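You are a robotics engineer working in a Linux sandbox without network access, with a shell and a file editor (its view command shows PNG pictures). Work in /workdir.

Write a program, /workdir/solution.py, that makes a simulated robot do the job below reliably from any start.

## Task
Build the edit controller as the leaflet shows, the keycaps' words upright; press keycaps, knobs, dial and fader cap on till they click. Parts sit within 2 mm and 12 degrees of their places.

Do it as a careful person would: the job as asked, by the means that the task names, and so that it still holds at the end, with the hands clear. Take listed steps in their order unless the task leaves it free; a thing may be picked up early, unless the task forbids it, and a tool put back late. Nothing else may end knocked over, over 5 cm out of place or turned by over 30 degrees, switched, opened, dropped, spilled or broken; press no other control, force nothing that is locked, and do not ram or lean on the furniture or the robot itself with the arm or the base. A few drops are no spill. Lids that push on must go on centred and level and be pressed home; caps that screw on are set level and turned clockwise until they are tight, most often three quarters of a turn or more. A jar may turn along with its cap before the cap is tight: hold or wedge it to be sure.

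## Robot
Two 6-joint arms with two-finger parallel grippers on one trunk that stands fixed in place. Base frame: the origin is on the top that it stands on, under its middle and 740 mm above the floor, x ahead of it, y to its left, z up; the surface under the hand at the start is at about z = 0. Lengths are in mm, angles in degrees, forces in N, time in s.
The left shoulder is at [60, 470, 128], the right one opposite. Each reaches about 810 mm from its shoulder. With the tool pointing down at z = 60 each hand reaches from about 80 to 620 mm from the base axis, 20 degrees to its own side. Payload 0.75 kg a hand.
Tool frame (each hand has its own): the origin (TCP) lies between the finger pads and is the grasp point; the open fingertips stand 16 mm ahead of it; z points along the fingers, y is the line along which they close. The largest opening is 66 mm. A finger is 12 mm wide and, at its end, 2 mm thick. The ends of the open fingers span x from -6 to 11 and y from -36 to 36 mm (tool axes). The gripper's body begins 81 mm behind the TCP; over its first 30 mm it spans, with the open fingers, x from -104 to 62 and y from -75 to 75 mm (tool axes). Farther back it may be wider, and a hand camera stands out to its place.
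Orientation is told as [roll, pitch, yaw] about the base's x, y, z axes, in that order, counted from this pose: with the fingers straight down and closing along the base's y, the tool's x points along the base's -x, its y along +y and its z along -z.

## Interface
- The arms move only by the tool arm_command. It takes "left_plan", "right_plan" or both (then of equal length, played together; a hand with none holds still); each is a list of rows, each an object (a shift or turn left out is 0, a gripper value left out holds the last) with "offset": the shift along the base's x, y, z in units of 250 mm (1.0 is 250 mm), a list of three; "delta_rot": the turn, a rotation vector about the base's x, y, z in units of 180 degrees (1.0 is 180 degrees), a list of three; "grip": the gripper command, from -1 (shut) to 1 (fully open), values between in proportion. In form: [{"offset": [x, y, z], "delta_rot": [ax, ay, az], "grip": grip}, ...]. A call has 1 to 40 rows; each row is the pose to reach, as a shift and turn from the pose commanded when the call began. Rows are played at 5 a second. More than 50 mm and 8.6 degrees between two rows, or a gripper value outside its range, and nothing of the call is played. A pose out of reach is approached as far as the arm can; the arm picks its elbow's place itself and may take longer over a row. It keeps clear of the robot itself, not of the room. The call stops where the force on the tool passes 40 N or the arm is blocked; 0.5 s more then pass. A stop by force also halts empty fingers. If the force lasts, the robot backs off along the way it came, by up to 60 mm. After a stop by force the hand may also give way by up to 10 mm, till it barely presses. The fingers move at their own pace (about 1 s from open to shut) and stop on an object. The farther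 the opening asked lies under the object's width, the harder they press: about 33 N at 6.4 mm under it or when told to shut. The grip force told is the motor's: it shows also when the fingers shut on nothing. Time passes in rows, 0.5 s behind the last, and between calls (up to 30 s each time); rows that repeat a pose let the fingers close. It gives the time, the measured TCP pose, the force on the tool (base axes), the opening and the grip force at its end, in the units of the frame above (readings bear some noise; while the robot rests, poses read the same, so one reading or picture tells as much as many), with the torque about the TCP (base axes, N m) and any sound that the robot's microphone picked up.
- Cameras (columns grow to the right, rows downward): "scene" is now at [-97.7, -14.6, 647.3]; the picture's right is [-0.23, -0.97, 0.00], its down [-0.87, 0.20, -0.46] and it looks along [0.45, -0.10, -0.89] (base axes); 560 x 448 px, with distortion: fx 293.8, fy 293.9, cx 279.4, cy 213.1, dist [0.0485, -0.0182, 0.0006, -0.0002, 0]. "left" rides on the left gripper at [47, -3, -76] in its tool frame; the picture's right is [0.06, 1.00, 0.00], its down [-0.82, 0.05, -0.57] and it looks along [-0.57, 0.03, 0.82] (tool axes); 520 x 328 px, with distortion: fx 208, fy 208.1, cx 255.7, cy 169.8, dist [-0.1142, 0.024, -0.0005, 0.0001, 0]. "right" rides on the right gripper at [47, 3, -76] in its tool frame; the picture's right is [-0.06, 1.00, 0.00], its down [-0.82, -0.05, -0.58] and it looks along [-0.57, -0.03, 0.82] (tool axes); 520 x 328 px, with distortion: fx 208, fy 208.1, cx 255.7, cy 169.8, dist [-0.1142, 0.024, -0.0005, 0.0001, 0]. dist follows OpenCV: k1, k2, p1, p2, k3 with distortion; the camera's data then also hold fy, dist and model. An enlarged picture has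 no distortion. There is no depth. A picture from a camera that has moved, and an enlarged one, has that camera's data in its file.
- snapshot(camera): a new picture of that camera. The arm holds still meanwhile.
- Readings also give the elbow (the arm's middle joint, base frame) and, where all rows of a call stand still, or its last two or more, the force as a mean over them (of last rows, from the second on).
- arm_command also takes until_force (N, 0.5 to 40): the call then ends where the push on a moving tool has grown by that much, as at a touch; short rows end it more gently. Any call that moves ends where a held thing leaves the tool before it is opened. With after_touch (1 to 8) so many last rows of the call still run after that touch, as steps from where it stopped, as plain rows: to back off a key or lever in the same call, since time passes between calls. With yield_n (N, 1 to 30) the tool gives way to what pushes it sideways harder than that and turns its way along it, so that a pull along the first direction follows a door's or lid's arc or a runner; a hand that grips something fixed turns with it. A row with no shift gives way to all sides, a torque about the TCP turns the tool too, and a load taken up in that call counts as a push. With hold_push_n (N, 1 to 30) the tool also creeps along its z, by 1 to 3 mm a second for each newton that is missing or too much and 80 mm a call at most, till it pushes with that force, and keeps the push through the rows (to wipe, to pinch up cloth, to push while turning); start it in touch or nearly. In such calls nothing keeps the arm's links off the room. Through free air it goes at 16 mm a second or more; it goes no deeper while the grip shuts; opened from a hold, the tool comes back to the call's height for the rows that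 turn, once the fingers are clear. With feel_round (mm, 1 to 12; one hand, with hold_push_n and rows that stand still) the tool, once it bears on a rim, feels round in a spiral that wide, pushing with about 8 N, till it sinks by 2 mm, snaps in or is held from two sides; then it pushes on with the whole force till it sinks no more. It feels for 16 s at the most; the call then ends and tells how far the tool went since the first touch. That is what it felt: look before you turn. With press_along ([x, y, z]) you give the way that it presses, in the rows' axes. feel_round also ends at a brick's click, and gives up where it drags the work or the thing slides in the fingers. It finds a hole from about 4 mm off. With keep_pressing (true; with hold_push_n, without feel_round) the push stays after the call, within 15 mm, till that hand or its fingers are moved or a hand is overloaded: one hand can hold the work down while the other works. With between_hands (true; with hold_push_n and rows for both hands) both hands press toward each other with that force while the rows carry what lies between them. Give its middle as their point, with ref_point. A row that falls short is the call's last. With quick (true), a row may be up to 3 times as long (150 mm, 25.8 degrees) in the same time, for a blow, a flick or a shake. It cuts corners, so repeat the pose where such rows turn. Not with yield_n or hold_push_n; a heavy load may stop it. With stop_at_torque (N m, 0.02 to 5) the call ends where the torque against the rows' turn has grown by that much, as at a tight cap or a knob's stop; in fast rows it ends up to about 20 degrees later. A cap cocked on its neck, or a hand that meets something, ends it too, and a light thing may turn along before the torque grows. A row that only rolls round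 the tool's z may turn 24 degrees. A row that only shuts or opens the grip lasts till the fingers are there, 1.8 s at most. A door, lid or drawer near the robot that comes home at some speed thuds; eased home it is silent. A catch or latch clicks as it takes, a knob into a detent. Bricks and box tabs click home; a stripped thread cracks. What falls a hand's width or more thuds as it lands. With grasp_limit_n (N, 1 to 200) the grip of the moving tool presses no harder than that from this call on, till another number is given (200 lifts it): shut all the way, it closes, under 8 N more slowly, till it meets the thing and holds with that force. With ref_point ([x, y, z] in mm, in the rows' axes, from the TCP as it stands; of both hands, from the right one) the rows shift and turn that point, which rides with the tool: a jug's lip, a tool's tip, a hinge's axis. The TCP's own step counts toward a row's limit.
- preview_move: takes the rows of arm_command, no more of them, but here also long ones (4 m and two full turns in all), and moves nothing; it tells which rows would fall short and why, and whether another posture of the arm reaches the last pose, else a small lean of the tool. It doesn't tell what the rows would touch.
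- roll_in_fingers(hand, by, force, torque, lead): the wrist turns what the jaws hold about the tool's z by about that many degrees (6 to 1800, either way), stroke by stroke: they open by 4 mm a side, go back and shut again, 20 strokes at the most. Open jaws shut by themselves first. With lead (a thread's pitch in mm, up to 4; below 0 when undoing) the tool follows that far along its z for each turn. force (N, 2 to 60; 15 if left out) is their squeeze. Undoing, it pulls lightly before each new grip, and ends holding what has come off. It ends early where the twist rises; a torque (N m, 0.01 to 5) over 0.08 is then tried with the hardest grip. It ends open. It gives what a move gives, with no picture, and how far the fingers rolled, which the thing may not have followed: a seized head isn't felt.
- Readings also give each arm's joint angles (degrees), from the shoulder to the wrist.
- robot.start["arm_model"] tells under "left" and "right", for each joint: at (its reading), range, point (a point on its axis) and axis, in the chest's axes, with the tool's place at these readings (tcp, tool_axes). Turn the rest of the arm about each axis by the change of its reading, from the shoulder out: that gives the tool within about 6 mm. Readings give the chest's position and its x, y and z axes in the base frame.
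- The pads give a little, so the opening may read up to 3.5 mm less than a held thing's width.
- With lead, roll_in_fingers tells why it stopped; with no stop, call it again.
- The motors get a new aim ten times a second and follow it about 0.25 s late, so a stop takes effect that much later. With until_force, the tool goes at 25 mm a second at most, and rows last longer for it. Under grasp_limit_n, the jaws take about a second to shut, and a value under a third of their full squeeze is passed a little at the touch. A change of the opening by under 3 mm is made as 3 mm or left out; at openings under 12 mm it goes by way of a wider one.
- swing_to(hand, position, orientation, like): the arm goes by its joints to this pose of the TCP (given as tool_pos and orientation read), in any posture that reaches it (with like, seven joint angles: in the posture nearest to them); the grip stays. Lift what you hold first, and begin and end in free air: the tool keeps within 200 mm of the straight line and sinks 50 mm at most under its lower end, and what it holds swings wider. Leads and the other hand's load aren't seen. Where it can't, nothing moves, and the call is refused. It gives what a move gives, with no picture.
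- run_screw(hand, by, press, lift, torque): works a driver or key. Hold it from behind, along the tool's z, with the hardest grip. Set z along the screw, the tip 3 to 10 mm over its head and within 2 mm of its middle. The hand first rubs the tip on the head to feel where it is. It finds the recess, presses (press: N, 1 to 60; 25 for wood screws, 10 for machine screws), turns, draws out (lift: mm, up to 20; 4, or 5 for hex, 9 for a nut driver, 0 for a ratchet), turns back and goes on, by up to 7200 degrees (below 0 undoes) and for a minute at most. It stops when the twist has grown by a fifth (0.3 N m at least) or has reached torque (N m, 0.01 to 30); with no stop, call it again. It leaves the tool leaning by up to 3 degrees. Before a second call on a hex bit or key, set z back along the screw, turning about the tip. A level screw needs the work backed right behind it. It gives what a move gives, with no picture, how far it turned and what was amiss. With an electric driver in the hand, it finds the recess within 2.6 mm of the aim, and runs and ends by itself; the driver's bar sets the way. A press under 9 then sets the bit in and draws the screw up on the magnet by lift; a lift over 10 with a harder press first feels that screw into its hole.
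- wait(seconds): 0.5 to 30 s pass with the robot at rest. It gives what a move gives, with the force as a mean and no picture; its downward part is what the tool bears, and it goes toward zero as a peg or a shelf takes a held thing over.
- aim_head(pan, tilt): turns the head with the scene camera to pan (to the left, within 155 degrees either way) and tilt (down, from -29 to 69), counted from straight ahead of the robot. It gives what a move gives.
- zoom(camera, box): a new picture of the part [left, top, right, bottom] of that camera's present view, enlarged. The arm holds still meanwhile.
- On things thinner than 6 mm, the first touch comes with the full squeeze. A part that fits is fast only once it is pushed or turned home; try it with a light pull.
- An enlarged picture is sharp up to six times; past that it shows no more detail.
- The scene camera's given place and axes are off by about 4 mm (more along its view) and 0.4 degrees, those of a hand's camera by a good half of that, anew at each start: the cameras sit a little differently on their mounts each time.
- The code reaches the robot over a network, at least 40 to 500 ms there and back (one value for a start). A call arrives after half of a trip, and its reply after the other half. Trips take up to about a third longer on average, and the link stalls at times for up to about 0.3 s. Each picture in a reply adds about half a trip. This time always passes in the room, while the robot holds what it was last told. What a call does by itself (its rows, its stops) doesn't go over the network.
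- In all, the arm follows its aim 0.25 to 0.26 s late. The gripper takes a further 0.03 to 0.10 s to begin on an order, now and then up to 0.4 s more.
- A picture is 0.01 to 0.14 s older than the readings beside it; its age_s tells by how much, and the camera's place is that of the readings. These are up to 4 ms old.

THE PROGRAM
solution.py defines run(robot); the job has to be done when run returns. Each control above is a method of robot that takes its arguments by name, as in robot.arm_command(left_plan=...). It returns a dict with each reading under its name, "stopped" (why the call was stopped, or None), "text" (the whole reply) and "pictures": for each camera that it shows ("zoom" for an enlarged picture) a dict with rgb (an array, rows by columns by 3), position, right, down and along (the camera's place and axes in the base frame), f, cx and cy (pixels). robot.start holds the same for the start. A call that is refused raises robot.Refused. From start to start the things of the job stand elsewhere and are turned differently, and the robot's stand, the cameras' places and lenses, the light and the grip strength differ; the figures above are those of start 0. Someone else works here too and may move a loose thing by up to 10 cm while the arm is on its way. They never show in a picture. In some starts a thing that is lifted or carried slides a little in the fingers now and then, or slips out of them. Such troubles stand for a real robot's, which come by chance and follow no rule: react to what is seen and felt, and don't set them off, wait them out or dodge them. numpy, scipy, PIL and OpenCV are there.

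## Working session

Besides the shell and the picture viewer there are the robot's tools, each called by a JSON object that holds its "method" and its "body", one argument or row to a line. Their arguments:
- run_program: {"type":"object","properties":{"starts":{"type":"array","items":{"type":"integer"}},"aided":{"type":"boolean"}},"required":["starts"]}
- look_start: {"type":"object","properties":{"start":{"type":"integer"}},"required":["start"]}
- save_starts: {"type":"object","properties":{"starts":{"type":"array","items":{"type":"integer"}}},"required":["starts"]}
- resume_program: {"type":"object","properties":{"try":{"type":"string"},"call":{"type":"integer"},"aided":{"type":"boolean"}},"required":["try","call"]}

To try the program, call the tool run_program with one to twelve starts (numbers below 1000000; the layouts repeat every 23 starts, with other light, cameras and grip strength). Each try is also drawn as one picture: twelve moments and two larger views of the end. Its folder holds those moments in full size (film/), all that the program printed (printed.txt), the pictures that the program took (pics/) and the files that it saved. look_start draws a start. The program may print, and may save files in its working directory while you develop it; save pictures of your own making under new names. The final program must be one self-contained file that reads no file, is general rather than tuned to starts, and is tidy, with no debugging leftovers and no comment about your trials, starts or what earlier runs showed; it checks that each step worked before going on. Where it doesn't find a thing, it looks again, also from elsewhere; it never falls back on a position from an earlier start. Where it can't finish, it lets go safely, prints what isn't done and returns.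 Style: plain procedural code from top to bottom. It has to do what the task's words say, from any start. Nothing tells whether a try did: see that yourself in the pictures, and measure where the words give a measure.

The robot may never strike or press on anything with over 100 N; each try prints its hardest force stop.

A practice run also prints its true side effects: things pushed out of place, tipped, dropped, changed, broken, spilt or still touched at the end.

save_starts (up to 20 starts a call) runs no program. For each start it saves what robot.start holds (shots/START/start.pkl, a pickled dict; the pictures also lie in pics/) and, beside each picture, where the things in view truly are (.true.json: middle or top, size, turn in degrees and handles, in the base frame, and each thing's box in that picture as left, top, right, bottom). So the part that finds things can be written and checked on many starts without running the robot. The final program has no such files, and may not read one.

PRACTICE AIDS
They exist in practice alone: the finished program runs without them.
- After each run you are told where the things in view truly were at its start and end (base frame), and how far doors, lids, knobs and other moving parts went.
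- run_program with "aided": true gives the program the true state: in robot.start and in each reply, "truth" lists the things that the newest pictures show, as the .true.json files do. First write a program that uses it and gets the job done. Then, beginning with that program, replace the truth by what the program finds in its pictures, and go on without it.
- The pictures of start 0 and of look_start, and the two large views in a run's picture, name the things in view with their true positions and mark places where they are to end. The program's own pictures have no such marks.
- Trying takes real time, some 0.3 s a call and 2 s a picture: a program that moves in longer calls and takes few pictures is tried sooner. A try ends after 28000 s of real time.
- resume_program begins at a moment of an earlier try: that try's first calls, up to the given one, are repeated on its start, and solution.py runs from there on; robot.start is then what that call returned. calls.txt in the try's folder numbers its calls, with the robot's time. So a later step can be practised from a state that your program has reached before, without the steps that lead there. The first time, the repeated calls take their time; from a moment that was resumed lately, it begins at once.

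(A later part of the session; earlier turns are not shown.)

```bash
cd /workdir; ls; wc -l src/*.py
```

```text
build.py
bundle.py
data
debug.py
dev.py
e1.py
e2.py
ed.py
exp1.py
exp2.py
exp3.py
exp4.py
exp5.py
exp6.py
exp_survey.py
explib.py
explib2.py
kin.py
lg.sh
m.png
m1.png
mont.py
pics
plot.py
runs
sc.py
shots
show_truth.py
sm.sh
solution.py
src
src_old
start0
t_arm.py
t_board.py
t_bundle.py
t_case.py
t_casedim.py
t_col.py
t_creep.py
t_dial.py
t_dims.py
t_face.py
t_face2.py
t_h2.py
t_hold.py
t_k.py
t_miss.py
t_mock.py
t_over.py
t_parts.py
t_plan.py
t_seat.py
t_self.py
t_self2.py
t_self3.py
t_self4.py
t_sweep.py
t_x.py
v.py
vt.py
   96 src/a_head.py
   52 src/b_shapes.py
   63 src/b_z_parts.py
  203 src/c_fit.py
  231 src/d_arm.py
   52 src/e_calibrate.py
   96 src/f_survey.py
  184 src/g_parts.py
   50 src/h_faces.py
  176 src/i_plan.py
  283 src/j_act.py
   95 src/k_run.py
 1581 total
```

```bash
cd /workdir; cat src/a_head.py src/b_shapes.py src/b_z_parts.py src/c_fit.py
```

```text
"""Builds the edit controller: switches, keycaps, fader cap, knobs, shuttle ring and jog dial, in the leaflet's order.

Lengths are in mm and angles in degrees. A pose is a 4 x 4 matrix. A part's frame has its origin in the middle of its
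underside and z up; the case's frame has its origin in the middle of its top, x to the right and y to the back.
"""
import itertools

import cv2
import numpy as np
from scipy.optimize import least_squares
from scipy.spatial import ConvexHull
from scipy.spatial.transform import Rotation

cv2.setNumThreads(1)
norm = np.linalg.norm
inv = np.linalg.inv
UP = np.array([0.0, 0.0, 1.0])


class Record:
    """Named values; unlike a dict, one record equals no other."""

    def __init__(self, **values):
        self.__dict__.update(values)


# ---------------------------------------------------------------- poses

def rx(angle):
    c, s = np.cos(np.radians(angle)), np.sin(np.radians(angle))
    return np.array([[1, 0, 0], [0, c, -s], [0, s, c]])


def ry(angle):
    c, s = np.cos(np.radians(angle)), np.sin(np.radians(angle))
    return np.array([[c, 0, s], [0, 1, 0], [-s, 0, c]])


def rz(angle):
    c, s = np.cos(np.radians(angle)), np.sin(np.radians(angle))
    return np.array([[c, -s, 0], [s, c, 0], [0, 0, 1]])


def turn(vector):
    return cv2.Rodrigues(np.radians(np.asarray(vector, float)))[0]


def turn_vector(matrix):
    return Rotation.from_matrix(matrix[:3, :3]).as_rotvec(degrees=True)


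def frame(rotation=None, position=(0, 0, 0)):
    pose = np.eye(4)
    if rotation is not None:
        pose[:3, :3] = rotation
    pose[:3, 3] = position
    return pose


def shift(x, y, z):
    return frame(None, (x, y, z))


def moved(pose, vector):
    return shift(*vector) @ pose


def apply(pose, points):
    return np.asarray(points, float) @ pose[:3, :3].T + pose[:3, 3]


def twist(change):
    """The pose for a small shift (first three numbers) and turn (last three)."""
    return frame(turn(change[3:]), change[:3])


def untwist(pose):
    return np.r_[pose[:3, 3], turn_vector(pose)]


def unit(vector):
    return np.asarray(vector, float) / max(norm(vector), 1e-9)


def angle_between(a, b):
    return np.degrees(np.arccos(np.clip(unit(a) @ unit(b), -1, 1)))


def turn_onto(a, b):
    """The smallest rotation that takes direction a to direction b."""
    axis = np.cross(a, b)
    if norm(axis) < 1e-6:
        axis = np.cross(a, [0.3, 0.5, 0.8])
    return turn(unit(axis) * angle_between(a, b))


# ---------------------------------------------------------------- shapes
# A shape is a list of convex pieces, each of one material. A flat piece is a mark that shows from one side only.

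def piece(material, points):
    points = np.array(points, float)
    planes = np.unique(ConvexHull(points).equations.round(5), axis=0)
    middle = (points.min(0) + points.max(0)) / 2
    return dict(material=material, points=points, planes=planes, middle=middle, radius=norm(points - middle, axis=1).max())


def mark(material, points, side=1):
    return dict(material=material, points=np.array(points, float), side=side)


def oblong(width, depth, z, x=0.0, y=0.0):
    return [(x + i * width / 2, y + j * depth / 2, z) for i, j in ((1, 1), (-1, 1), (-1, -1), (1, -1))]


def circle(diameter, z, x=0.0, y=0.0, corners=32):
    angles = np.arange(corners) * 2 * np.pi / corners
    return [(x + diameter / 2 * np.cos(a), y + diameter / 2 * np.sin(a), z) for a in angles]


def square_piece(material, *levels):
    return piece(material, [p for width, z in levels for p in oblong(width, width, z)])


def round_piece(material, *levels, x=0.0, y=0.0):
    return piece(material, [p for diameter, z in levels for p in circle(diameter, z, x, y)])


def rounded_block(material, width, depth, height, radius):
    steps = np.radians([0, 30, 60, 90])
    corner = np.unique(np.round([(np.cos(a) * np.cos(b), np.sin(a) * np.cos(b), np.sin(b)) for a in steps for b in steps], 6), axis=0)
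    corner = corner * radius + np.array([width, depth, height]) / 2 - radius
    return piece(material, np.vstack([corner * signs for signs in itertools.product((1, -1), repeat=3)]) + (0, 0, height / 2))


def prism(width, depth, low, high, x=0.0, y=0.0):
    """A plain solid to keep clear of, as ten planes. Without a depth it is round."""
    c, s = np.cos(np.arange(8) * np.pi / 4), np.sin(np.arange(8) * np.pi / 4)
    reach = np.abs(c) * width / 2 + np.abs(s) * depth / 2 if depth else width / 2
    return np.vstack([np.c_[c, s, 0 * c, -reach - c * x - s * y], (0, 0, 1, -high), (0, 0, -1, low)])


def placed(shape, pose):
    """A shape's pieces in another frame; marks stay level."""
    return [piece(one["material"], apply(pose, one["points"])) if "planes" in one else dict(one, points=apply(pose, one["points"])) for one in shape]


# ---------------------------------------------------------------- the controller and its parts

# Hue range and least vividness of the coloured materials.
HUES = dict(red=(-14, 10, 0.45), orange=(17, 33, 0.55), yellow=(44, 64, 0.5), green=(112, 145, 0.33), blue=(205, 230, 0.36),
            purple=(255, 295, 0.25), brown=(8, 26, 0.38), gold=(32, 58, 0.48))

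BOARD_HEIGHT, BOARD_SIZE = 15.0, (200, 720)
BOARD = [mark("any", oblong(*BOARD_SIZE, 0)), piece("any", oblong(*BOARD_SIZE, -0.2) + oblong(*BOARD_SIZE, -BOARD_HEIGHT))]
CASE_HEIGHT = 27.5
SOCKETS = [(x, y) for y in (26, -26) for x in (-100, -64, -28)]
RING_WALL = 8.8
LEVER, SHAFTS, HUB = (18, 8), [(64, 44), (108, 44)], (85.1, -22)

CASE = ([piece("any", rounded_block("any", 260, 136, 24.2, 3.9)["points"] - (0, 0, 24.2)), mark("dark", oblong(3.15, 84, 0, LEVER[0])),
         round_piece("dark", (38.4, 0), (38.4, 3.7), (34.8, 5.5), x=HUB[0], y=HUB[1]), round_piece(None, (6, 5.5), (6, 15.6), x=HUB[0], y=HUB[1]),
         piece(None, oblong(12, 6, 0, *LEVER) + oblong(12, 6, 2, *LEVER)), piece(None, oblong(8, 3, 0, *LEVER) + oblong(8, 3, 10.5, *LEVER))]
        + [mark("dark", oblong(16.25, 16.25, 0, x, y)) for x, y in SOCKETS]
        + [mark("dark", oblong(7.5, 0.8, 0, LEVER[0] + x, y)) for x in (-5.25, 5.25) for y in range(-36, 37, 12)]
        + [round_piece("any", (5.2, 0), (5.2, 1.4), x=x, y=y) for x in (-122, 122) for y in (-60, 60)]
        + [round_piece("any", (6, 2), (6, 10.6), (3.5, 11.9), x=x, y=y) for x, y in SHAFTS]
        + [round_piece(None, (12, 0), (12, 2), x=x, y=y) for x, y in SHAFTS])

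SWITCH = [square_piece("dark", (13.7, 0), (16, 1.8), (16, 8)), square_piece("light", (18, 8), (18, 15.5)), square_piece("light", (18, 15.5), (15.3, 17)),
          square_piece("brown", (9, 17), (9, 18.6)), square_piece("brown", (6, 18.6), (6, 24)), square_piece("brown", (6, 24), (3.5, 26))]
FADER = [rounded_block("purple", 24, 14, 16, 2.5), mark("light", oblong(20.3, 1.5, 16))]
KNOB = [round_piece("gold", (20.5, 0), (20.5, 16.2), (18.9, 17)), mark("any", circle(18.9, 17))]
RING = [round_piece("dark", (57.6, 0), (57.6, 10.6), (55.4, 11.6)), mark("any", circle(40, 11.6)), mark("any", circle(40, 0), -1)]
DIAL = [round_piece("any", (36, 0), (36, 19), (34.3, 20)), mark("any", circle(34.3, 20)), mark("dark", circle(24, 20)),
        mark("light", circle(21.8, 20))]

CASE_SOLID = np.array([prism(260, 136, -24, 0), prism(38.4, 0, 0, 5.5, *HUB), prism(6, 0, 0, 15.6, *HUB), prism(8, 3, 0, 10.5, *LEVER)]
                      + [prism(6, 0, 0, 12, *place) for place in SHAFTS])


def new_kind(name, shape, colour, count, sides, grip, word=None):
    """sides is the number of turns about z that look alike (0 for all); grip is the height at which the fingers pinch it."""
    points = np.vstack([one["points"] for one in shape])
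    size = points.max(0) - points.min(0)
    solid = [prism(18, 18, 0, 17), prism(7, 7, 17, 26)] if shape is SWITCH else [prism(size[0], size[1] if sides else 0, 0, size[2])]
    corners = points[::max(len(points) // 16, 1)]
    skin = np.unique(np.vstack([points] + [(corners[:, None] * share + corners * (1 - share)).reshape(-1, 3) for share in (0.3, 0.5)]), axis=0)
    return Record(name=name, shape=shape, colour=colour, count=count, sides=sides, grip=grip * UP, word=word, points=points, skin=skin, size=size,
                  middle=size * UP / 2, solid=np.array(solid))


KEYS = [new_kind(word + " keycap", [rounded_block(colour, 24, 24, 14, 2.6)], colour, 1, 4, 7, word)
        for word, colour in (("IN", "green"), ("MARK", "yellow"), ("OUT", "red"), ("BACK", "blue"), ("STOP", "light"), ("PLAY", "orange"))]
SWITCHES = new_kind("switch", SWITCH, "brown", 6, 4, 13)
FADER_CAP = new_kind("fader cap", FADER, "purple", 1, 2, 8)
KNOBS = new_kind("knob", KNOB, "gold", 2, 0, 8.5)
SHUTTLE_RING = new_kind("shuttle ring", RING, "dark", 1, 0, 9)
JOG_DIAL = new_kind("jog dial", DIAL, "light", 1, 0, 13)
KINDS = [SWITCHES] + KEYS + [FADER_CAP, KNOBS, SHUTTLE_RING, JOG_DIAL]


def new_step(kind, place, height, entry):
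    """A part with its seat on the case; entry is the height at which it first meets what it goes on."""
    return Record(kind=kind, seat=shift(*place, height), depth=entry - height, clicks=kind not in (SWITCHES, SHUTTLE_RING))


STEPS = ([new_step(SWITCHES, place, -8, 0) for place in SOCKETS] + [new_step(key, place, 11.7, 18) for key, place in zip(KEYS, SOCKETS)]
         + [new_step(FADER_CAP, LEVER, 1.5, 10.5)] + [new_step(KNOBS, place, 2, 12) for place in SHAFTS]
         + [new_step(SHUTTLE_RING, HUB, 0, 5.5), new_step(JOG_DIAL, HUB, 5.7, 15.6)])


# ---------------------------------------------------------------- fitting shapes to pictures

def as_view(picture, camera=None, white=(1, 1, 1)):
    """A picture without distortion, with its colours balanced and its camera's pose."""
    if camera is None:
        camera = frame(np.array([picture["right"], picture["down"], picture["along"]]).T, picture["position"])
        camera[:3, :3] = Rotation.from_matrix(camera[:3, :3]).as_matrix()
    rgb = np.minimum(cv2.GaussianBlur(np.asarray(picture["rgb"], np.float32), (0, 0), 0.7) / np.float32(white), np.float32(255 / max(white)))
    return dict(rgb=rgb, camera=camera, f=picture["f"], centre=np.array([picture["cx"], picture["cy"]]) - 0.5, blockers=[])


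def project(view, points):
    local = (np.asarray(points, float) - view["camera"][:3, 3]) @ view["camera"][:3, :3]
    return view["centre"] + view["f"] * local[..., :2] / np.maximum(local[..., 2:], 5)


def ray(view, pixels):
    flat = (np.asarray(pixels, float) - view["centre"]) / view["f"]
    return np.concatenate([flat, np.ones_like(flat[..., :1])], -1) @ view["camera"][:3, :3].T


def on_level(view, pixels, z):
    """Where the rays through these pixels meet the level plane at height z."""
    rays, eye = ray(view, pixels), view["camera"][:3, 3]
    return eye + rays * (z - eye[2]) / rays[..., 2:]


def inside(view, pixels, margin=3):
    rows, columns = view["rgb"].shape[:2]
    return ((pixels >= margin) & (pixels < (columns - margin, rows - margin))).all(-1)


def sample(image, pixels):
    pixels = np.asarray(pixels, np.float32)
    return cv2.remap(image, pixels[..., 0], pixels[..., 1], cv2.INTER_LINEAR, borderMode=cv2.BORDER_REPLICATE)


def ramp(value, low, high):
    return np.clip((value - low) / (high - low), 0, 1)


def likeness(rgb, material):
    """How much each colour looks like the material, from 0 to 1."""
    hsv = cv2.cvtColor(np.ascontiguousarray(rgb, np.float32).reshape(1, -1, 3), cv2.COLOR_RGB2HSV).reshape(rgb.shape)
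    first, last, palest = HUES[material]
    off = np.abs((hsv[..., 0] - (first + last) / 2 + 180) % 360 - 180) - (last - first) / 2
    vivid = hsv[..., 1] * hsv[..., 2] / (np.minimum(hsv[..., 2], 130) + 10)
    like = ramp(off, 5, 0) * ramp(vivid, palest - 0.08, palest + 0.08) * ramp(hsv[..., 2], 18, 34)
    return np.maximum(like, 0.8 * ramp(rgb[..., 1], 215, 235)) if material == "gold" else like


def covered(points, eye, pieces, margin=-0.05):
    """Which points lie behind one of the pieces, seen from the eye."""
    hit = np.zeros(len(points), bool)
    rays = points - eye
    length = norm(rays, axis=1)
    for one in pieces:
        if "planes" not in one:
            continue
        aim = one["middle"] - eye
        near = np.flatnonzero(aim @ aim - (rays @ aim / length) ** 2 < (one["radius"] + abs(margin)) ** 2)
        if len(near):
            clear = one["planes"][:, :3] @ eye + one["planes"][:, 3] - margin
            rate = rays[near] @ one["planes"][:, :3].T
            cross = -clear / np.where(np.abs(rate) < 1e-9, 1e-9, rate)
            enter = np.where(rate < 0, cross, 0).max(1)
            hit[near] |= enter < np.where(rate >= 0, cross, 1).min(1).clip(max=1)
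    return hit


def outline(view, shape, pose, blockers=(), spacing=4.0):
    """Points along the shape's visible contours: their places on the shape, outward normals in the picture, materials."""
    eye = apply(inv(pose), view["camera"][:3, 3])
    places, normals, materials = [np.zeros((0, 3))], [np.zeros((0, 2))], []
    for one in shape:
        if one["material"] is None or ("side" in one and one["side"] * unit(eye - one["points"][0])[2] < 0.25):
            continue
        world = apply(pose, one["points"])
        if ((world - view["camera"][:3, 3]) @ view["camera"][:3, 2]).min() < 25:
            continue
        pixels = project(view, world)
        order = cv2.convexHull(pixels.astype(np.float32), returnPoints=False).ravel()
        following = np.roll(order, -1)
        sides = pixels[following] - pixels[order]
        lengths = norm(sides, axis=1) + 1e-9
        ends = np.cumsum(lengths)
        count = max(int(ends[-1] / spacing), 6)
        along = (np.arange(count) + 0.5) * ends[-1] / count
        k = np.searchsorted(ends, along)
        share = 1 - (ends[k] - along) / lengths[k]
        points = one["points"][order[k]] * (1 - share[:, None]) + one["points"][following[k]] * share[:, None]
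        keep = ~covered(points, eye, [other for other in shape if other is not one])
        if len(one["points"]) <= 12:
            keep &= np.minimum(share, 1 - share) * lengths[k] > 1.5
        places.append(points[keep])
        normals.append((sides[k, ::-1] * (1, -1) / lengths[k, None])[keep])
        materials += [one["material"]] * keep.sum()
    places, normals, materials = np.vstack(places), np.vstack(normals), np.array(materials, str)
    world = apply(pose, places)
    keep = inside(view, project(view, world))
    for other, other_pose in blockers:
        back = inv(other_pose)
        keep &= ~covered(apply(back, world), apply(back, view["camera"][:3, 3]), other, 1.0)
    return places[keep], normals[keep], materials[keep]


def edge_strength(inner, outer, material):
    """How well the step between two colours suits the border of the material, from 0 to 1."""
    level = (inner + outer).mean(-1) / 2 + 25
    step = norm(inner - outer, axis=-1) / level
    strength = step / (step + 0.15)
    if material in HUES:
        return strength
    brighter = (inner - outer).sum(-1) > 0
    if material == "dark":
        return strength * ~brighter
    return strength * np.where(brighter, 1, 0.6) if material == "light" else strength


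def edge_profiles(view, pixels, normals, materials, reach):
    """Along each normal: the strength of the edges that are there, and their exact offsets in pixels."""
    offsets = np.arange(-reach - 3, reach + 4)
    lines = pixels[:, None] + offsets[:, None] * normals[:, None]
    across = normals[:, None, ::-1] * (1, -1)
    colours = sum(sample(view["rgb"], lines + k * across) for k in (-1.2, 0, 1.2)) / 3
    slope = norm(colours[:, 4:-2] - colours[:, 2:-4], axis=-1)
    before = norm(colours[:, 3:-3] - colours[:, 1:-5], axis=-1)
    after = norm(colours[:, 5:-1] - colours[:, 3:-3], axis=-1)
    exact = offsets[3:-3] + np.clip((after - before) / (2 * np.maximum(2 * slope - before - after, 1e-3)), -0.6, 0.6)
    strength = np.zeros_like(slope)
    for material in set(materials):
        rows = materials == material
        strength[rows] = edge_strength(colours[rows, 2:-4], colours[rows, 4:-2], material)
        if material in HUES:
            like = likeness(colours[rows], material)
            strength[rows] *= 0.2 + 0.8 * np.clip(like[:, :-6] - like[:, 6:], 0, 1)
    return strength * (slope >= before) * (slope > after), exact


def pixel_motion(view, pose, places, normals):
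    """How far each contour point moves along its normal for a twist of the pose."""
    local = apply(inv(view["camera"]) @ pose, places)
    rate = np.c_[normals, -(normals * local[:, :2]).sum(1) / local[:, 2]] * view["f"] / local[:, 2:]
    rate = rate @ view["camera"][:3, :3].T @ pose[:3, :3]
    return np.c_[rate, np.radians(np.cross(places, rate))]


def best_shift(view, pixels, normals, materials, reach, stride=1):
    """The shift in the picture that lays the contour points best on edges, and the mean edge strength there."""
    steps = np.arange(-reach, reach + 1, stride)
    grid = np.stack(np.meshgrid(steps, steps), -1).reshape(-1, 2)
    total = np.zeros(len(grid))
    for material in set(materials):
        rows = materials == material
        spots, half = pixels[rows, None] + grid, normals[rows, None] * max(1.2, stride)
        inner, outer = sample(view["rgb"], spots - half), sample(view["rgb"], spots + half)
        strength = edge_strength(inner, outer, material)
        if material in HUES:
            strength *= 0.2 + 0.8 * np.clip(likeness(inner, material) - likeness(outer, material), 0, 1)
        total += strength.sum(0)
    total *= 1 - 0.05 * norm(grid, axis=1) ** 2 / reach ** 2
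    return grid[total.argmax()], total.max() / len(pixels)


def fit(view, shape, guess, doubt, blockers=(), search=0.0, widths=(4, 2.5, 1.5, 1, 0.7), spacing=4.0):
    """Refines a pose by the edges in a picture.

    doubt is the guess's covariance for twists, or its six standard deviations; search is how far off it may be in mm.
    Returns the pose, the share of the contours that was found, and the covariance.
    """
    trust = inv(np.diag(np.square(doubt)) if np.ndim(doubt) == 1 else doubt)
    pose, score, information = guess, 0.0, trust
    for width in ([0] if search else []) + list(widths):
        places, normals, materials = outline(view, shape, pose, blockers, spacing * (1 if width else 1.7))
        if len(places) < 10:
            return guess, 0.0, inv(trust)
        pixels = project(view, apply(pose, places))
        motion = pixel_motion(view, pose, places, normals)
        so_far = untwist(inv(guess) @ pose)
        if not width:
            distance = norm(apply(pose, places).mean(0) - view["camera"][:3, 3])
            reach = max(int(search * view["f"] / distance), 2)
            stride = reach // 14 + 1
            offset = best_shift(view, pixels, normals, materials, reach, stride)[0]
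            if stride > 2:
                offset = offset + best_shift(view, pixels + offset, normals, materials, stride)[0]
            sideways = apply(pose, places).mean(0) - view["camera"][:3, 3]
            pose = moved(pose, view["camera"][:3, :2] @ offset * (sideways @ view["camera"][:3, 2]) / view["f"])
            continue
        strength, exact = edge_profiles(view, pixels, normals, materials, int(2.5 * width + 2))
        change = np.zeros(6)
        for _ in range(4):
            miss = exact - (motion @ change)[:, None]
            votes = strength ** 2 * np.exp(-0.5 * (miss / width) ** 2)
            chosen = np.arange(len(votes)), votes.argmax(1)
            weight = votes[chosen] / (votes.sum(1) + 0.08) / (0.3 + 0.5 * width ** 2)
            information = trust + motion.T @ (motion * weight[:, None])
            change = np.linalg.solve(information, motion.T @ (weight * exact[chosen]) - trust @ so_far)
        pose = pose @ twist(change)
        score = float((ramp(strength, 0.1, 0.45) * np.exp(-0.5 * (miss / max(width, 1)) ** 2)).max(1).mean())
    return pose, score, inv(information)
```

```bash
cd /workdir; cat src/d_arm.py src/e_calibrate.py src/f_survey.py
```

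```text
# ---------------------------------------------------------------- the arms
# Joints: waist, shoulder, elbow, forearm roll, wrist pitch, tool roll.

SHOULDERS = dict(left=np.array([60.0, 470.0, 128.1]), right=np.array([60.0, -470.0, 128.1]))
LOWEST, HIGHEST = np.array([-120, -95, 25, -150, 18, -168]), np.array([120, 66, 165, 150, 122, 168])
PARKED = np.array([0.0, -25, 110, 0, 95, 0])
DOWN = np.diag([-1.0, 1, -1])
# How the joints lag: by their weight, by their friction, outward and sideways on the way down (mm), and under a torque (N m a degree).
SAG = np.array([0, 1.0, 0.5, 0, 0, 0])
PLAY = np.array([0.22, 0.6, 0.3, 0.2, 0.2, 0.35])
DRIFT = np.array([1.5, 0.6, 0])
STIFFNESS = np.array([3, 4, 3, 1, 1.5, 1])
PINCH = np.array([4.0, 0, 14])
# What is unknown about an arm: its joints' zeros, its camera's mount, and its base in the scene camera's frame.
ARM_DOUBT = np.array([0.8, 0.8, 0.8, 2.5, 2, 2.5, 1.4, 1.4, 1.4, 0.3, 0.3, 0.3, 6, 6, 4, 0.25, 0.25, 0.4])


def chain(hand, joints):
    """The tool's pose, and a point on each joint's axis with that axis."""
    waist = rz(joints[0])
    upper = waist @ ry(joints[1])
    elbow = SHOULDERS[hand] + upper @ (59.55, 0, 300)
    lower = upper @ ry(joints[2] - 90)
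    wrist = elbow + 300 * lower[:, 0]
    bent = lower @ rx(joints[3]) @ ry(joints[4])
    axes = bent @ rx(joints[5]) @ ry(90)
    return (frame(axes, wrist + 199.7 * axes[:, 2]), np.array([SHOULDERS[hand]] * 2 + [elbow] + [wrist] * 3),
            np.array([UP, waist[:, 1], waist[:, 1], lower[:, 0], bent[:, 1], bent[:, 0]]))


def solve(hand, pose):
    """The joint angles for a tool pose; beyond the arm's reach they are those of the stretched arm."""
    wrist = pose[:3, 3] - 199.7 * pose[:3, 2] - SHOULDERS[hand]
    span, upper, kink = norm(wrist), np.hypot(59.55, 300), np.arctan2(59.55, 300)
    waist = np.arctan2(wrist[1], wrist[0])
    shoulder = np.arctan2(norm(wrist[:2]), wrist[2]) - kink - np.arccos(np.clip((upper ** 2 + span ** 2 - 9e4) / (2 * upper * span), -1, 1))
    elbow = np.pi + kink - np.arccos(np.clip((upper ** 2 + 9e4 - span ** 2) / (600 * upper), -1, 1))
    rest = (rz(np.degrees(waist)) @ ry(np.degrees(shoulder + elbow) - 90)).T @ pose[:3, :3] @ ry(-90)
    return np.degrees([waist, shoulder, elbow, np.arctan2(rest[1, 0], -rest[2, 0]), np.arccos(np.clip(rest[0, 0], -1, 1)),
                       np.arctan2(rest[0, 1], rest[0, 2])])


def new_arm(robot, hand):
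    side = 1 if hand == "left" else -1
    axes = Rotation.from_matrix(np.array([[0.06 * side, 1, 0], [-0.82, 0.05 * side, -0.572], [-0.572, 0.033 * side, 0.82]]).T).as_matrix()
    arm = Record(robot=robot, hand=hand, mount=frame(axes @ rx(-0.27), (47.2, -3 * side, -76.3)), errors=np.zeros(18), white=np.ones(3),
                 held=None, hold=None, width=0.0, adrift=True, parked=False, clicks=0)
    take_readings(arm, robot.start)
    arm.aim = arm.joints - SAG
    arm.camera_to_tool = inv(as_view(robot.start["pictures"][hand])["camera"]) @ chain(hand, arm.joints)[0]
    return arm


def take_readings(arm, reply):
    roll, pitch, yaw = reply[arm.hand + "_orientation"]
    arm.joints = solve(arm.hand, frame(rz(yaw) @ ry(pitch) @ rx(roll) @ DOWN, reply[arm.hand + "_tool_pos"]))
    arm.gap = reply[arm.hand + "_finger_gap"]
    arm.force = np.array(reply[arm.hand + "_contact_force"])
    arm.clicks += any(word in str(reply.get("heard")) for word in ("snap", "click"))
    arm.reply = reply  #D


def tool_pose(arm, joints=None, errors=None):
    errors = arm.errors if errors is None else errors
    return twist(errors[12:]) @ chain(arm.hand, (arm.joints if joints is None else joints) + errors[:6])[0]


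def camera_pose(arm, joints=None, errors=None):
    errors = arm.errors if errors is None else errors
    return tool_pose(arm, joints, errors) @ arm.mount @ twist(errors[6:12])


def joints_for(arm, pose):
    return solve(arm.hand, inv(twist(arm.errors[12:])) @ pose) - arm.errors[:6]


def in_reach(joints):
    return bool(((joints > LOWEST) & (joints < HIGHEST)).all())


def leg(arm, start, end, stride):
    """Joint aims from start to end that take the tool along a straight line."""
    ends = [chain(arm.hand, joints)[0][:3, 3] for joints in (start, end)]
    count = int(norm(ends[1] - ends[0]) / stride) + 1
    while True:
        shares = np.arange(count + 1) / count
        poses = [frame(chain(arm.hand, start + (end - start) * share)[0][:3, :3], ends[0] + (ends[1] - ends[0]) * share) for share in shares]
        largest = max(norm(turn_vector(inv(a) @ b)) for a, b in zip(poses, poses[1:]))
        if largest < 8.3:
            return [solve(arm.hand, pose) for pose in poses[1:-1]] + [end]
        count = max(count + 1, int(count * largest / 8.3))


def command(arm, aims, gap=None, stride=45.0):
    """Plays joint aims as rows of at most this stride. Tells whether they ran to their end."""
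    aims = [aim for start, end in zip([arm.aim] + aims, aims) for aim in leg(arm, start, end, stride)]
    arm.parked = False
    for first in range(0, len(aims), 20):
        start, rows = chain(arm.hand, arm.aim)[0], []
        for aim in aims[first:first + 20]:
            pose = chain(arm.hand, aim)[0]
            rows.append(dict(offset=((pose[:3, 3] - start[:3, 3]) / 250).tolist(), delta_rot=(turn_vector(pose @ inv(start)) / 180).tolist()))
            if gap is not None:
                rows[-1]["grip"] = float(np.clip(gap / 33 - 1, -1, 1))
        reply = arm.robot.arm_command(**{arm.hand + "_plan": rows})
        take_readings(arm, reply)
        short = "out of reach" in reply["text"]
        arm.adrift = arm.adrift or short
        if reply["stopped"] or (short and np.abs(arm.joints - SAG - aim).max() > 3):
            note("STOP", arm.hand, reply["stopped"], tool_pose(arm)[:3, 3], heard(arm))  #D
            arm.aim, arm.adrift = arm.joints, True
            return False
        arm.aim = aim
    return True


def go(arm, poses, stride=40.0, gap=None):
    """Moves the tool through these poses. Tells whether it got to the last."""
    aims, before = [], arm.joints
    for pose in poses:
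        joints = joints_for(arm, pose)
        aims.append(joints - SAG + PLAY * np.clip((joints - before) / 0.4, -1, 1))
        before = joints
    there = command(arm, aims, gap, stride) and np.abs(arm.joints - joints).max() < 3
    if not there: note("SHORT", arm.hand, arm.joints - joints, joints, heard(arm))  #D
    arm.adrift = arm.adrift or not there
    return there


def overhead(arm, pose):
    """An upright tool pose that is clear of everything on the table, above this one or as near to that as the arm reaches."""
    inward = unit((SHOULDERS[arm.hand] - pose[:3, 3]) * (1, 1, 0))
    for nearer in range(0, 200, 10):
        via = frame(turn_onto(pose[:3, 2], -UP) @ pose[:3, :3], pose[:3, 3] + max(125 - pose[2, 3], 0) * UP + nearer * inward)
        joints = joints_for(arm, via)
        if joints[2] > LOWEST[2] + 5:
            break
    return tool_pose(arm, np.clip(joints, LOWEST, HIGHEST))


def rise(arm):
    """Lifts the hand clear. After a stop the arm's own aim is not known, so it is given anew."""
    here = tool_pose(arm)
    if here[2, 3] < 110 or arm.adrift:
        go(arm, [moved(here, (0, 0, 15)), overhead(arm, here)] if here[2, 3] < 110 else [here])
    if arm.adrift:
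        pose = chain(arm.hand, arm.aim)[0]
        orientation = Rotation.from_matrix(pose[:3, :3] @ DOWN).as_euler("xyz", degrees=True)
        try:
            take_readings(arm, arm.robot.swing_to(hand=arm.hand, position=pose[:3, 3].tolist(), orientation=orientation.tolist()))
            arm.adrift = False
        except arm.robot.Refused:
            note("REFUSED")  #D
            arm.aim = arm.joints - SAG


def park(arm):
    if not arm.parked:
        rise(arm)
        arm.parked = go(arm, [tool_pose(arm, PARKED)], 45)


def travel(cell, arm, pose, gap=None):
    """Takes the tool to a pose near the table, from above, with the other arm out of the way."""
    for other in cell.arms:
        if other is not arm:
            park(other)
    if arm.adrift:
        rise(arm)
    here = tool_pose(arm)
    if norm((pose - here)[:2, 3]) < 15 and norm(turn_vector(inv(here) @ pose)) < 15:
        return go(arm, [pose], 15, gap)
    return go(arm, [overhead(arm, here), overhead(arm, pose), pose], 40, gap)


def close_in(arm, pose):
    """Takes the tool the last bit to a pose, making up for the friction in its joints. Returns what it still lacks."""
    stopped = not go(arm, [moved(pose, -9 * pose[:3, 2]), moved(pose, 1.5 * UP)], 7)
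    for attempt in range(4):
        miss = apply(pose, PINCH) - apply(tool_pose(arm), PINCH)
        if stopped or attempt == 3 or norm(miss / (2, 2, 1.3)) < 1:
            return miss
        stopped = not command(arm, [arm.aim + np.clip(joints_for(arm, pose) - arm.joints, -0.7, 0.7)], None, 10)


def pushing(arm, joints, force):
    """The joint aim with which the arm stands at these angles and pushes with a force."""
    tool, places, axes = chain(arm.hand, joints + arm.errors[:6])
    return joints - SAG + np.cross(axes, apply(tool, PINCH) - places) @ force / 1000 / STIFFNESS


def bear(arm, up, force):
    """Pushes down with this force from where the tool is."""
    return command(arm, [(arm.aim + 3 * pushing(arm, arm.joints, -force * up)) / 4] + [pushing(arm, arm.joints, -force * up)] * 2, None, 15)


def lower(arm, pose, up, sink):
    """Lowers the tool to a pose and, with a light push, this far beyond. The joints come in from the same side each time, so a miss repeats."""
    pose = moved(pose, -rz(joints_for(arm, pose)[0]) @ DRIFT)
    course = [(22, 0, 1), (22, 0, 0.5), (20, 0, 0.2)] + [(height, 0, 0) for height in (17, 14, 11, 8, 6, 4, 2, 0)]
    course += [(-sink * share, sink * push, 0) for share, push in ((0.35, 0), (0.7, 0.1), (1, 0.3), (1, 0.55), (1, 0.8))]
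    return command(arm, [pushing(arm, joints_for(arm, moved(pose, height * up)), -force * up) + (0.2 - back) * np.array([1, 0, 0, 1, 0, 1.5])
                         for height, force, back in course], None, 15)


def fingers(gap):
    """The fingers as a shape that hides things, in the tool's frame."""
    wedge = [(-1, 0, 16), (9.2, 0, 16), (-1, 1.5, 16), (9.2, 1.5, 16), (-22, 4, -42), (22, 4, -42), (-22, 24, -42), (22, 24, -42)]
    root = [(x, y, z) for x, z in ((-22, -42), (22, -41), (28, -46), (32, -70), (-32, -70)) for y in (4, 45)]
    return [piece(None, (np.array(points) + (0, gap / 2, 0)) * (1, side, 1)) for points in (wedge, root) for side in (1, -1)]


def look(arm, point=None, times=1.5):
    """An enlarged view from the hand's camera, around a point in the room or else of the middle. The arm may have settled since its last reading."""
    given = arm.robot.start["pictures"][arm.hand]
    size = np.array(given["rgb"].shape[1::-1])
    middle = size / 2
    if point is not None:
        middle = project(dict(camera=camera_pose(arm), f=given["f"], centre=np.array([given["cx"], given["cy"]])), point)
    half = size / times / 2
    middle = np.clip(middle, half, size - half)
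    picture = arm.robot.zoom(camera=arm.hand, box=np.r_[middle - half, middle + half].round().astype(int).tolist())["pictures"]["zoom"]
    view = as_view(picture, None, arm.white)
    creep = tool_pose(arm)[:3, 3]  #D
    arm.joints = solve(arm.hand, view["camera"] @ arm.camera_to_tool)
    view.update(camera=camera_pose(arm), blockers=[(fingers(arm.gap), tool_pose(arm))])
    view["call"], view["white"] = CALLS[0], arm.white  #D
    if norm(tool_pose(arm)[:3, 3] - creep) > 1: note("CREEP", tool_pose(arm)[:3, 3] - creep)  #D
    return view


# ---------------------------------------------------------------- calibrating an arm on the case

def fit_errors(arm, sightings, case):
    """The arm's errors that explain best where its camera saw the case."""
    def misses(scaled):
        errors = scaled[:18] * ARM_DOUBT
        back = inv(case @ twist(scaled[18:] * (0.3, 0.3, 0.7, 0.3, 0.2, 0.1)))
        parts = [weights @ untwist(back @ camera_pose(arm, joints, errors) @ seen) for joints, seen, weights in sightings]
        return np.concatenate(parts + [scaled])

    result = least_squares(misses, np.r_[arm.errors / ARM_DOUBT, np.zeros(6)], max_nfev=6)
    return result.x[:18] * ARM_DOUBT, np.abs(result.fun[:-24]).reshape(-1, 6).max(1)


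def viewpoint(arm, target, yaw, lean, distance):
    """A tool pose from which the hand's camera sees the target just above the fingers, or None."""
    outward = unit((target - SHOULDERS[arm.hand]) * (1, 1, 0))
    axes = rz(np.degrees(np.arctan2(outward[1], outward[0]))) @ ry(lean[0]) @ rx(lean[1]) @ rz(yaw) @ DOWN
    for nearer in range(0, 90, 15):
        pose = frame(axes, target - outward * nearer - axes @ (arm.mount[:3, 3] + distance * unit((-0.2, 0, 1))))
        joints = joints_for(arm, pose)
        if in_reach(joints) and joints[2] > 40:
            return pose
    return None


def calibrate(cell, arm):
    """Looks at the case from several sides. Tells whether all the views agree on the arm's errors."""
    case, sightings = cell.case, []
    arm.errors, arm.white = np.zeros(18), np.ones(3)
    for other in cell.arms:
        park(other)
    for yaw, lean, distance in ((0, (-10, 0), 250), (-50, (-25, 15), 220), (-110, (-5, 0), 210), (-60, (8, -18), 230), (10, (-25, -20), 200),
                                (60, (5, 15), 220), (115, (-15, 0), 230), (50, (0, 0), 200)):
        pose = viewpoint(arm, case[:3, 3], yaw, lean, distance)
        if pose is None:
            continue
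        go(arm, [pose], gap=66)
        view = look(arm, case[:3, 3], 1.2)
        rough = len(sightings) < 2
        found, score, spread = max((fit(view, CASE, case @ frame(rz(angle)), [10, 10, 10, 3, 3, 3], view["blockers"], 30 if rough else 14,
                                        (8, 5, 3, 2, 1.5, 1, 0.7, 0.7), 3) for angle in ((-4, 0, 4) if rough else (0,))), key=lambda r: r[1])
        note("cal", arm.hand, score, untwist(inv(case) @ found))  #D
        if score > 0.65:
            weights = inv(np.linalg.cholesky(9 * spread + np.diag([0.4, 0.4, 0.4, 0.15, 0.15, 0.15]) ** 2))
            sightings.append((arm.joints, inv(view["camera"]) @ found, weights))
            arm.errors, misses = fit_errors(arm, sightings, case)
            arm.white = arm.white * case_colour(view, found) ** (1 / len(sightings))
    note("calibrated", arm.hand, len(sightings), misses if sightings else 0, arm.errors)  #D
    return len(sightings) >= 5 and misses.max() < 5


# ---------------------------------------------------------------- the view from the head

def wide_picture(robot):
    """One sharp picture of the work area, put together from enlarged tiles."""
    whole = robot.snapshot(camera="scene")["pictures"]["scene"]
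    corners = project(as_view(whole), [(x, y, 0) for x in (40, 460) for y in (-450, 390)])
    low, high = corners.min(0).clip(0), np.minimum(corners.max(0), whole["rgb"].shape[1::-1])
    size = (high[0] - low[0]) / 3.85 * np.array([1, 0.8])
    rows = int(np.ceil((high[1] - low[1]) / size[1] / 0.96))
    tiles = [robot.zoom(camera="scene", box=np.r_[x, y, x + size[0], y + size[1]].round().astype(int).tolist())["pictures"]["zoom"]
             for y in np.linspace(low[1], high[1] - size[1], rows) for x in np.linspace(low[0], high[0] - size[0], 4)]
    return stitched(tiles)


def stitched(tiles):
    f = np.mean([tile["f"] for tile in tiles])
    origins = np.array([(-tile["cx"] / tile["f"] * f, -tile["cy"] / tile["f"] * f) for tile in tiles])
    low = origins.min(0)
    size = tuple((origins.max(0) - low + tiles[0]["rgb"].shape[1::-1]).astype(int).tolist())
    total, weight = 0, 1e-6
    for tile, origin in zip(tiles, origins):
        scale = f / tile["f"]
        warp = np.c_[np.eye(2) * scale, origin - low + (scale - 1) / 2]
        share = cv2.warpAffine(np.pad(np.ones(np.array(tile["rgb"].shape[:2]) - 4, np.float32), 2), warp, size)[..., None]
        total = total + share * cv2.warpAffine(np.float32(tile["rgb"]), warp, size, flags=cv2.INTER_CUBIC)
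        weight = weight + share
    return dict(tiles[0], rgb=(total / weight).clip(0, 255), f=f, cx=-low[0], cy=-low[1])


def from_above(view, z, step):
    """The picture as a map of the level at height z, and the place of each of its pixels."""
    places = np.stack(np.meshgrid(np.arange(-30, 560, step), np.arange(-560, 490, step), [z], indexing="ij"), -1)[:, :, 0].astype(float)
    return sample(cv2.GaussianBlur(view["rgb"], (0, 0), step * 0.7), project(view, places)), places


def best_matches(image, places, draw, size, yaws, count):
    """The level poses at which a drawing matches the map best. draw gives its brightness at (x, y)."""
    steps = (np.arange(size) - size // 2) * (places[1, 0, 0] - places[0, 0, 0])
    grid = np.stack(np.meshgrid(steps, steps, [0], indexing="ij"), -1)[:, :, 0]
    image, found = cv2.copyMakeBorder(np.float32(image), *[size // 2] * 4, cv2.BORDER_REPLICATE), []
    for yaw in yaws:
        local = grid @ rz(yaw)
        drawing = cv2.GaussianBlur(np.float32(draw(local[..., 0], local[..., 1])), (0, 0), 0.8)
        match = cv2.matchTemplate(image, drawing, cv2.TM_CCORR)
        row, column = np.unravel_index(match.argmax(), match.shape)
        found.append((match.max(), frame(rz(yaw), places[row, column])))
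    return [pose for _, pose in sorted(found, key=lambda one: -one[0])[:count]]


def rim(x, y, width, depth, band):
    """Plus one just inside an oblong's border and minus one just outside."""
    beyond = np.maximum(np.abs(x) - width / 2, np.abs(y) - depth / 2)
    drawing = -np.clip(beyond / 3, -1, 1) * (np.abs(beyond) < band)
    return drawing - drawing.sum() / np.abs(drawing).sum() * np.abs(drawing)


def find_board(view, case):
    """The board's pose and how well it fits."""
    rgb, places = from_above(view, BOARD_HEIGHT, 4)
    green = ((2 * rgb[..., 1] - rgb[..., 0] - rgb[..., 2]) / (rgb.sum(-1) + 30)).clip(0, 0.12)
    guess, = best_matches(-green, places, lambda x, y: rim(x, y, *BOARD_SIZE, 24), 201, np.arange(-30, 31, 1.0), 1)
    blockers, results = [(CASE[:1], case)], []
    for x, z in itertools.product((-4, 0, 4, 8), (-8, 0, 8)):
        start = moved(guess, (x, 0, 0) + z * unit(view["camera"][:3, 3] - guess[:3, 3]))
        level = fit(view, BOARD, start, [8, 8, 8, 0.002, 0.002, 1], blockers, 0, (10, 6, 4, 3), 14)[0]
        results.append(fit(view, BOARD, level, [8, 8, 8, 0.3, 0.3, 1], blockers, 0, (3, 2, 1.5, 1, 1), 14)[:2])
    return max(results, key=lambda r: r[1])


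def case_drawing(x, y):
    holes = sum((np.abs(x - u) < 8) & (np.abs(y - v) < 8) for u, v in SOCKETS) + (np.hypot(x - HUB[0], y - HUB[1]) < 19)
    top = (np.abs(x) < 125) & (np.abs(y) < 63)
    return rim(x, y, 260, 136, 12) - 0.6 * (holes - top * holes.sum() / top.sum())


def find_case(view, mounted, last=None):
    """The case's pose and how well it fits. mounted are the shapes on it, with their poses in its frame."""
    def refine(guess, search):
        blockers = [(shape, guess @ pose) for shape, pose in mounted]
        return fit(view, CASE, guess, [8, 8, 3, 3, 3, 2], blockers, search, (8, 5, 3, 2, 1.5, 1, 0.7, 0.7))[:2]

    results = [] if last is None else [refine(last, 8)]
    if not results or results[0][1] < 0.75:
        rgb, places = from_above(view, BOARD_HEIGHT + CASE_HEIGHT, 3)
        guesses = best_matches(np.log(rgb.min(-1) + 40), places, case_drawing, 111, np.arange(0, 360, 3.0), 4)
        results += [refine(guess @ frame(rz(flip)), 8) for guess in guesses for flip in (0, 180)]
    return max(results, key=lambda r: r[1])


def case_colour(view, case):
    """The colour cast of a view, taken from the grey top of the case."""
    spots = project(view, apply(case, [(x, y, 0) for x in range(-110, 111, 20) for y in (-55, 0, 50)]))
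    colour = np.median(sample(view["rgb"], spots[None, inside(view, spots)])[0], axis=0)
    return colour / colour.mean()
```

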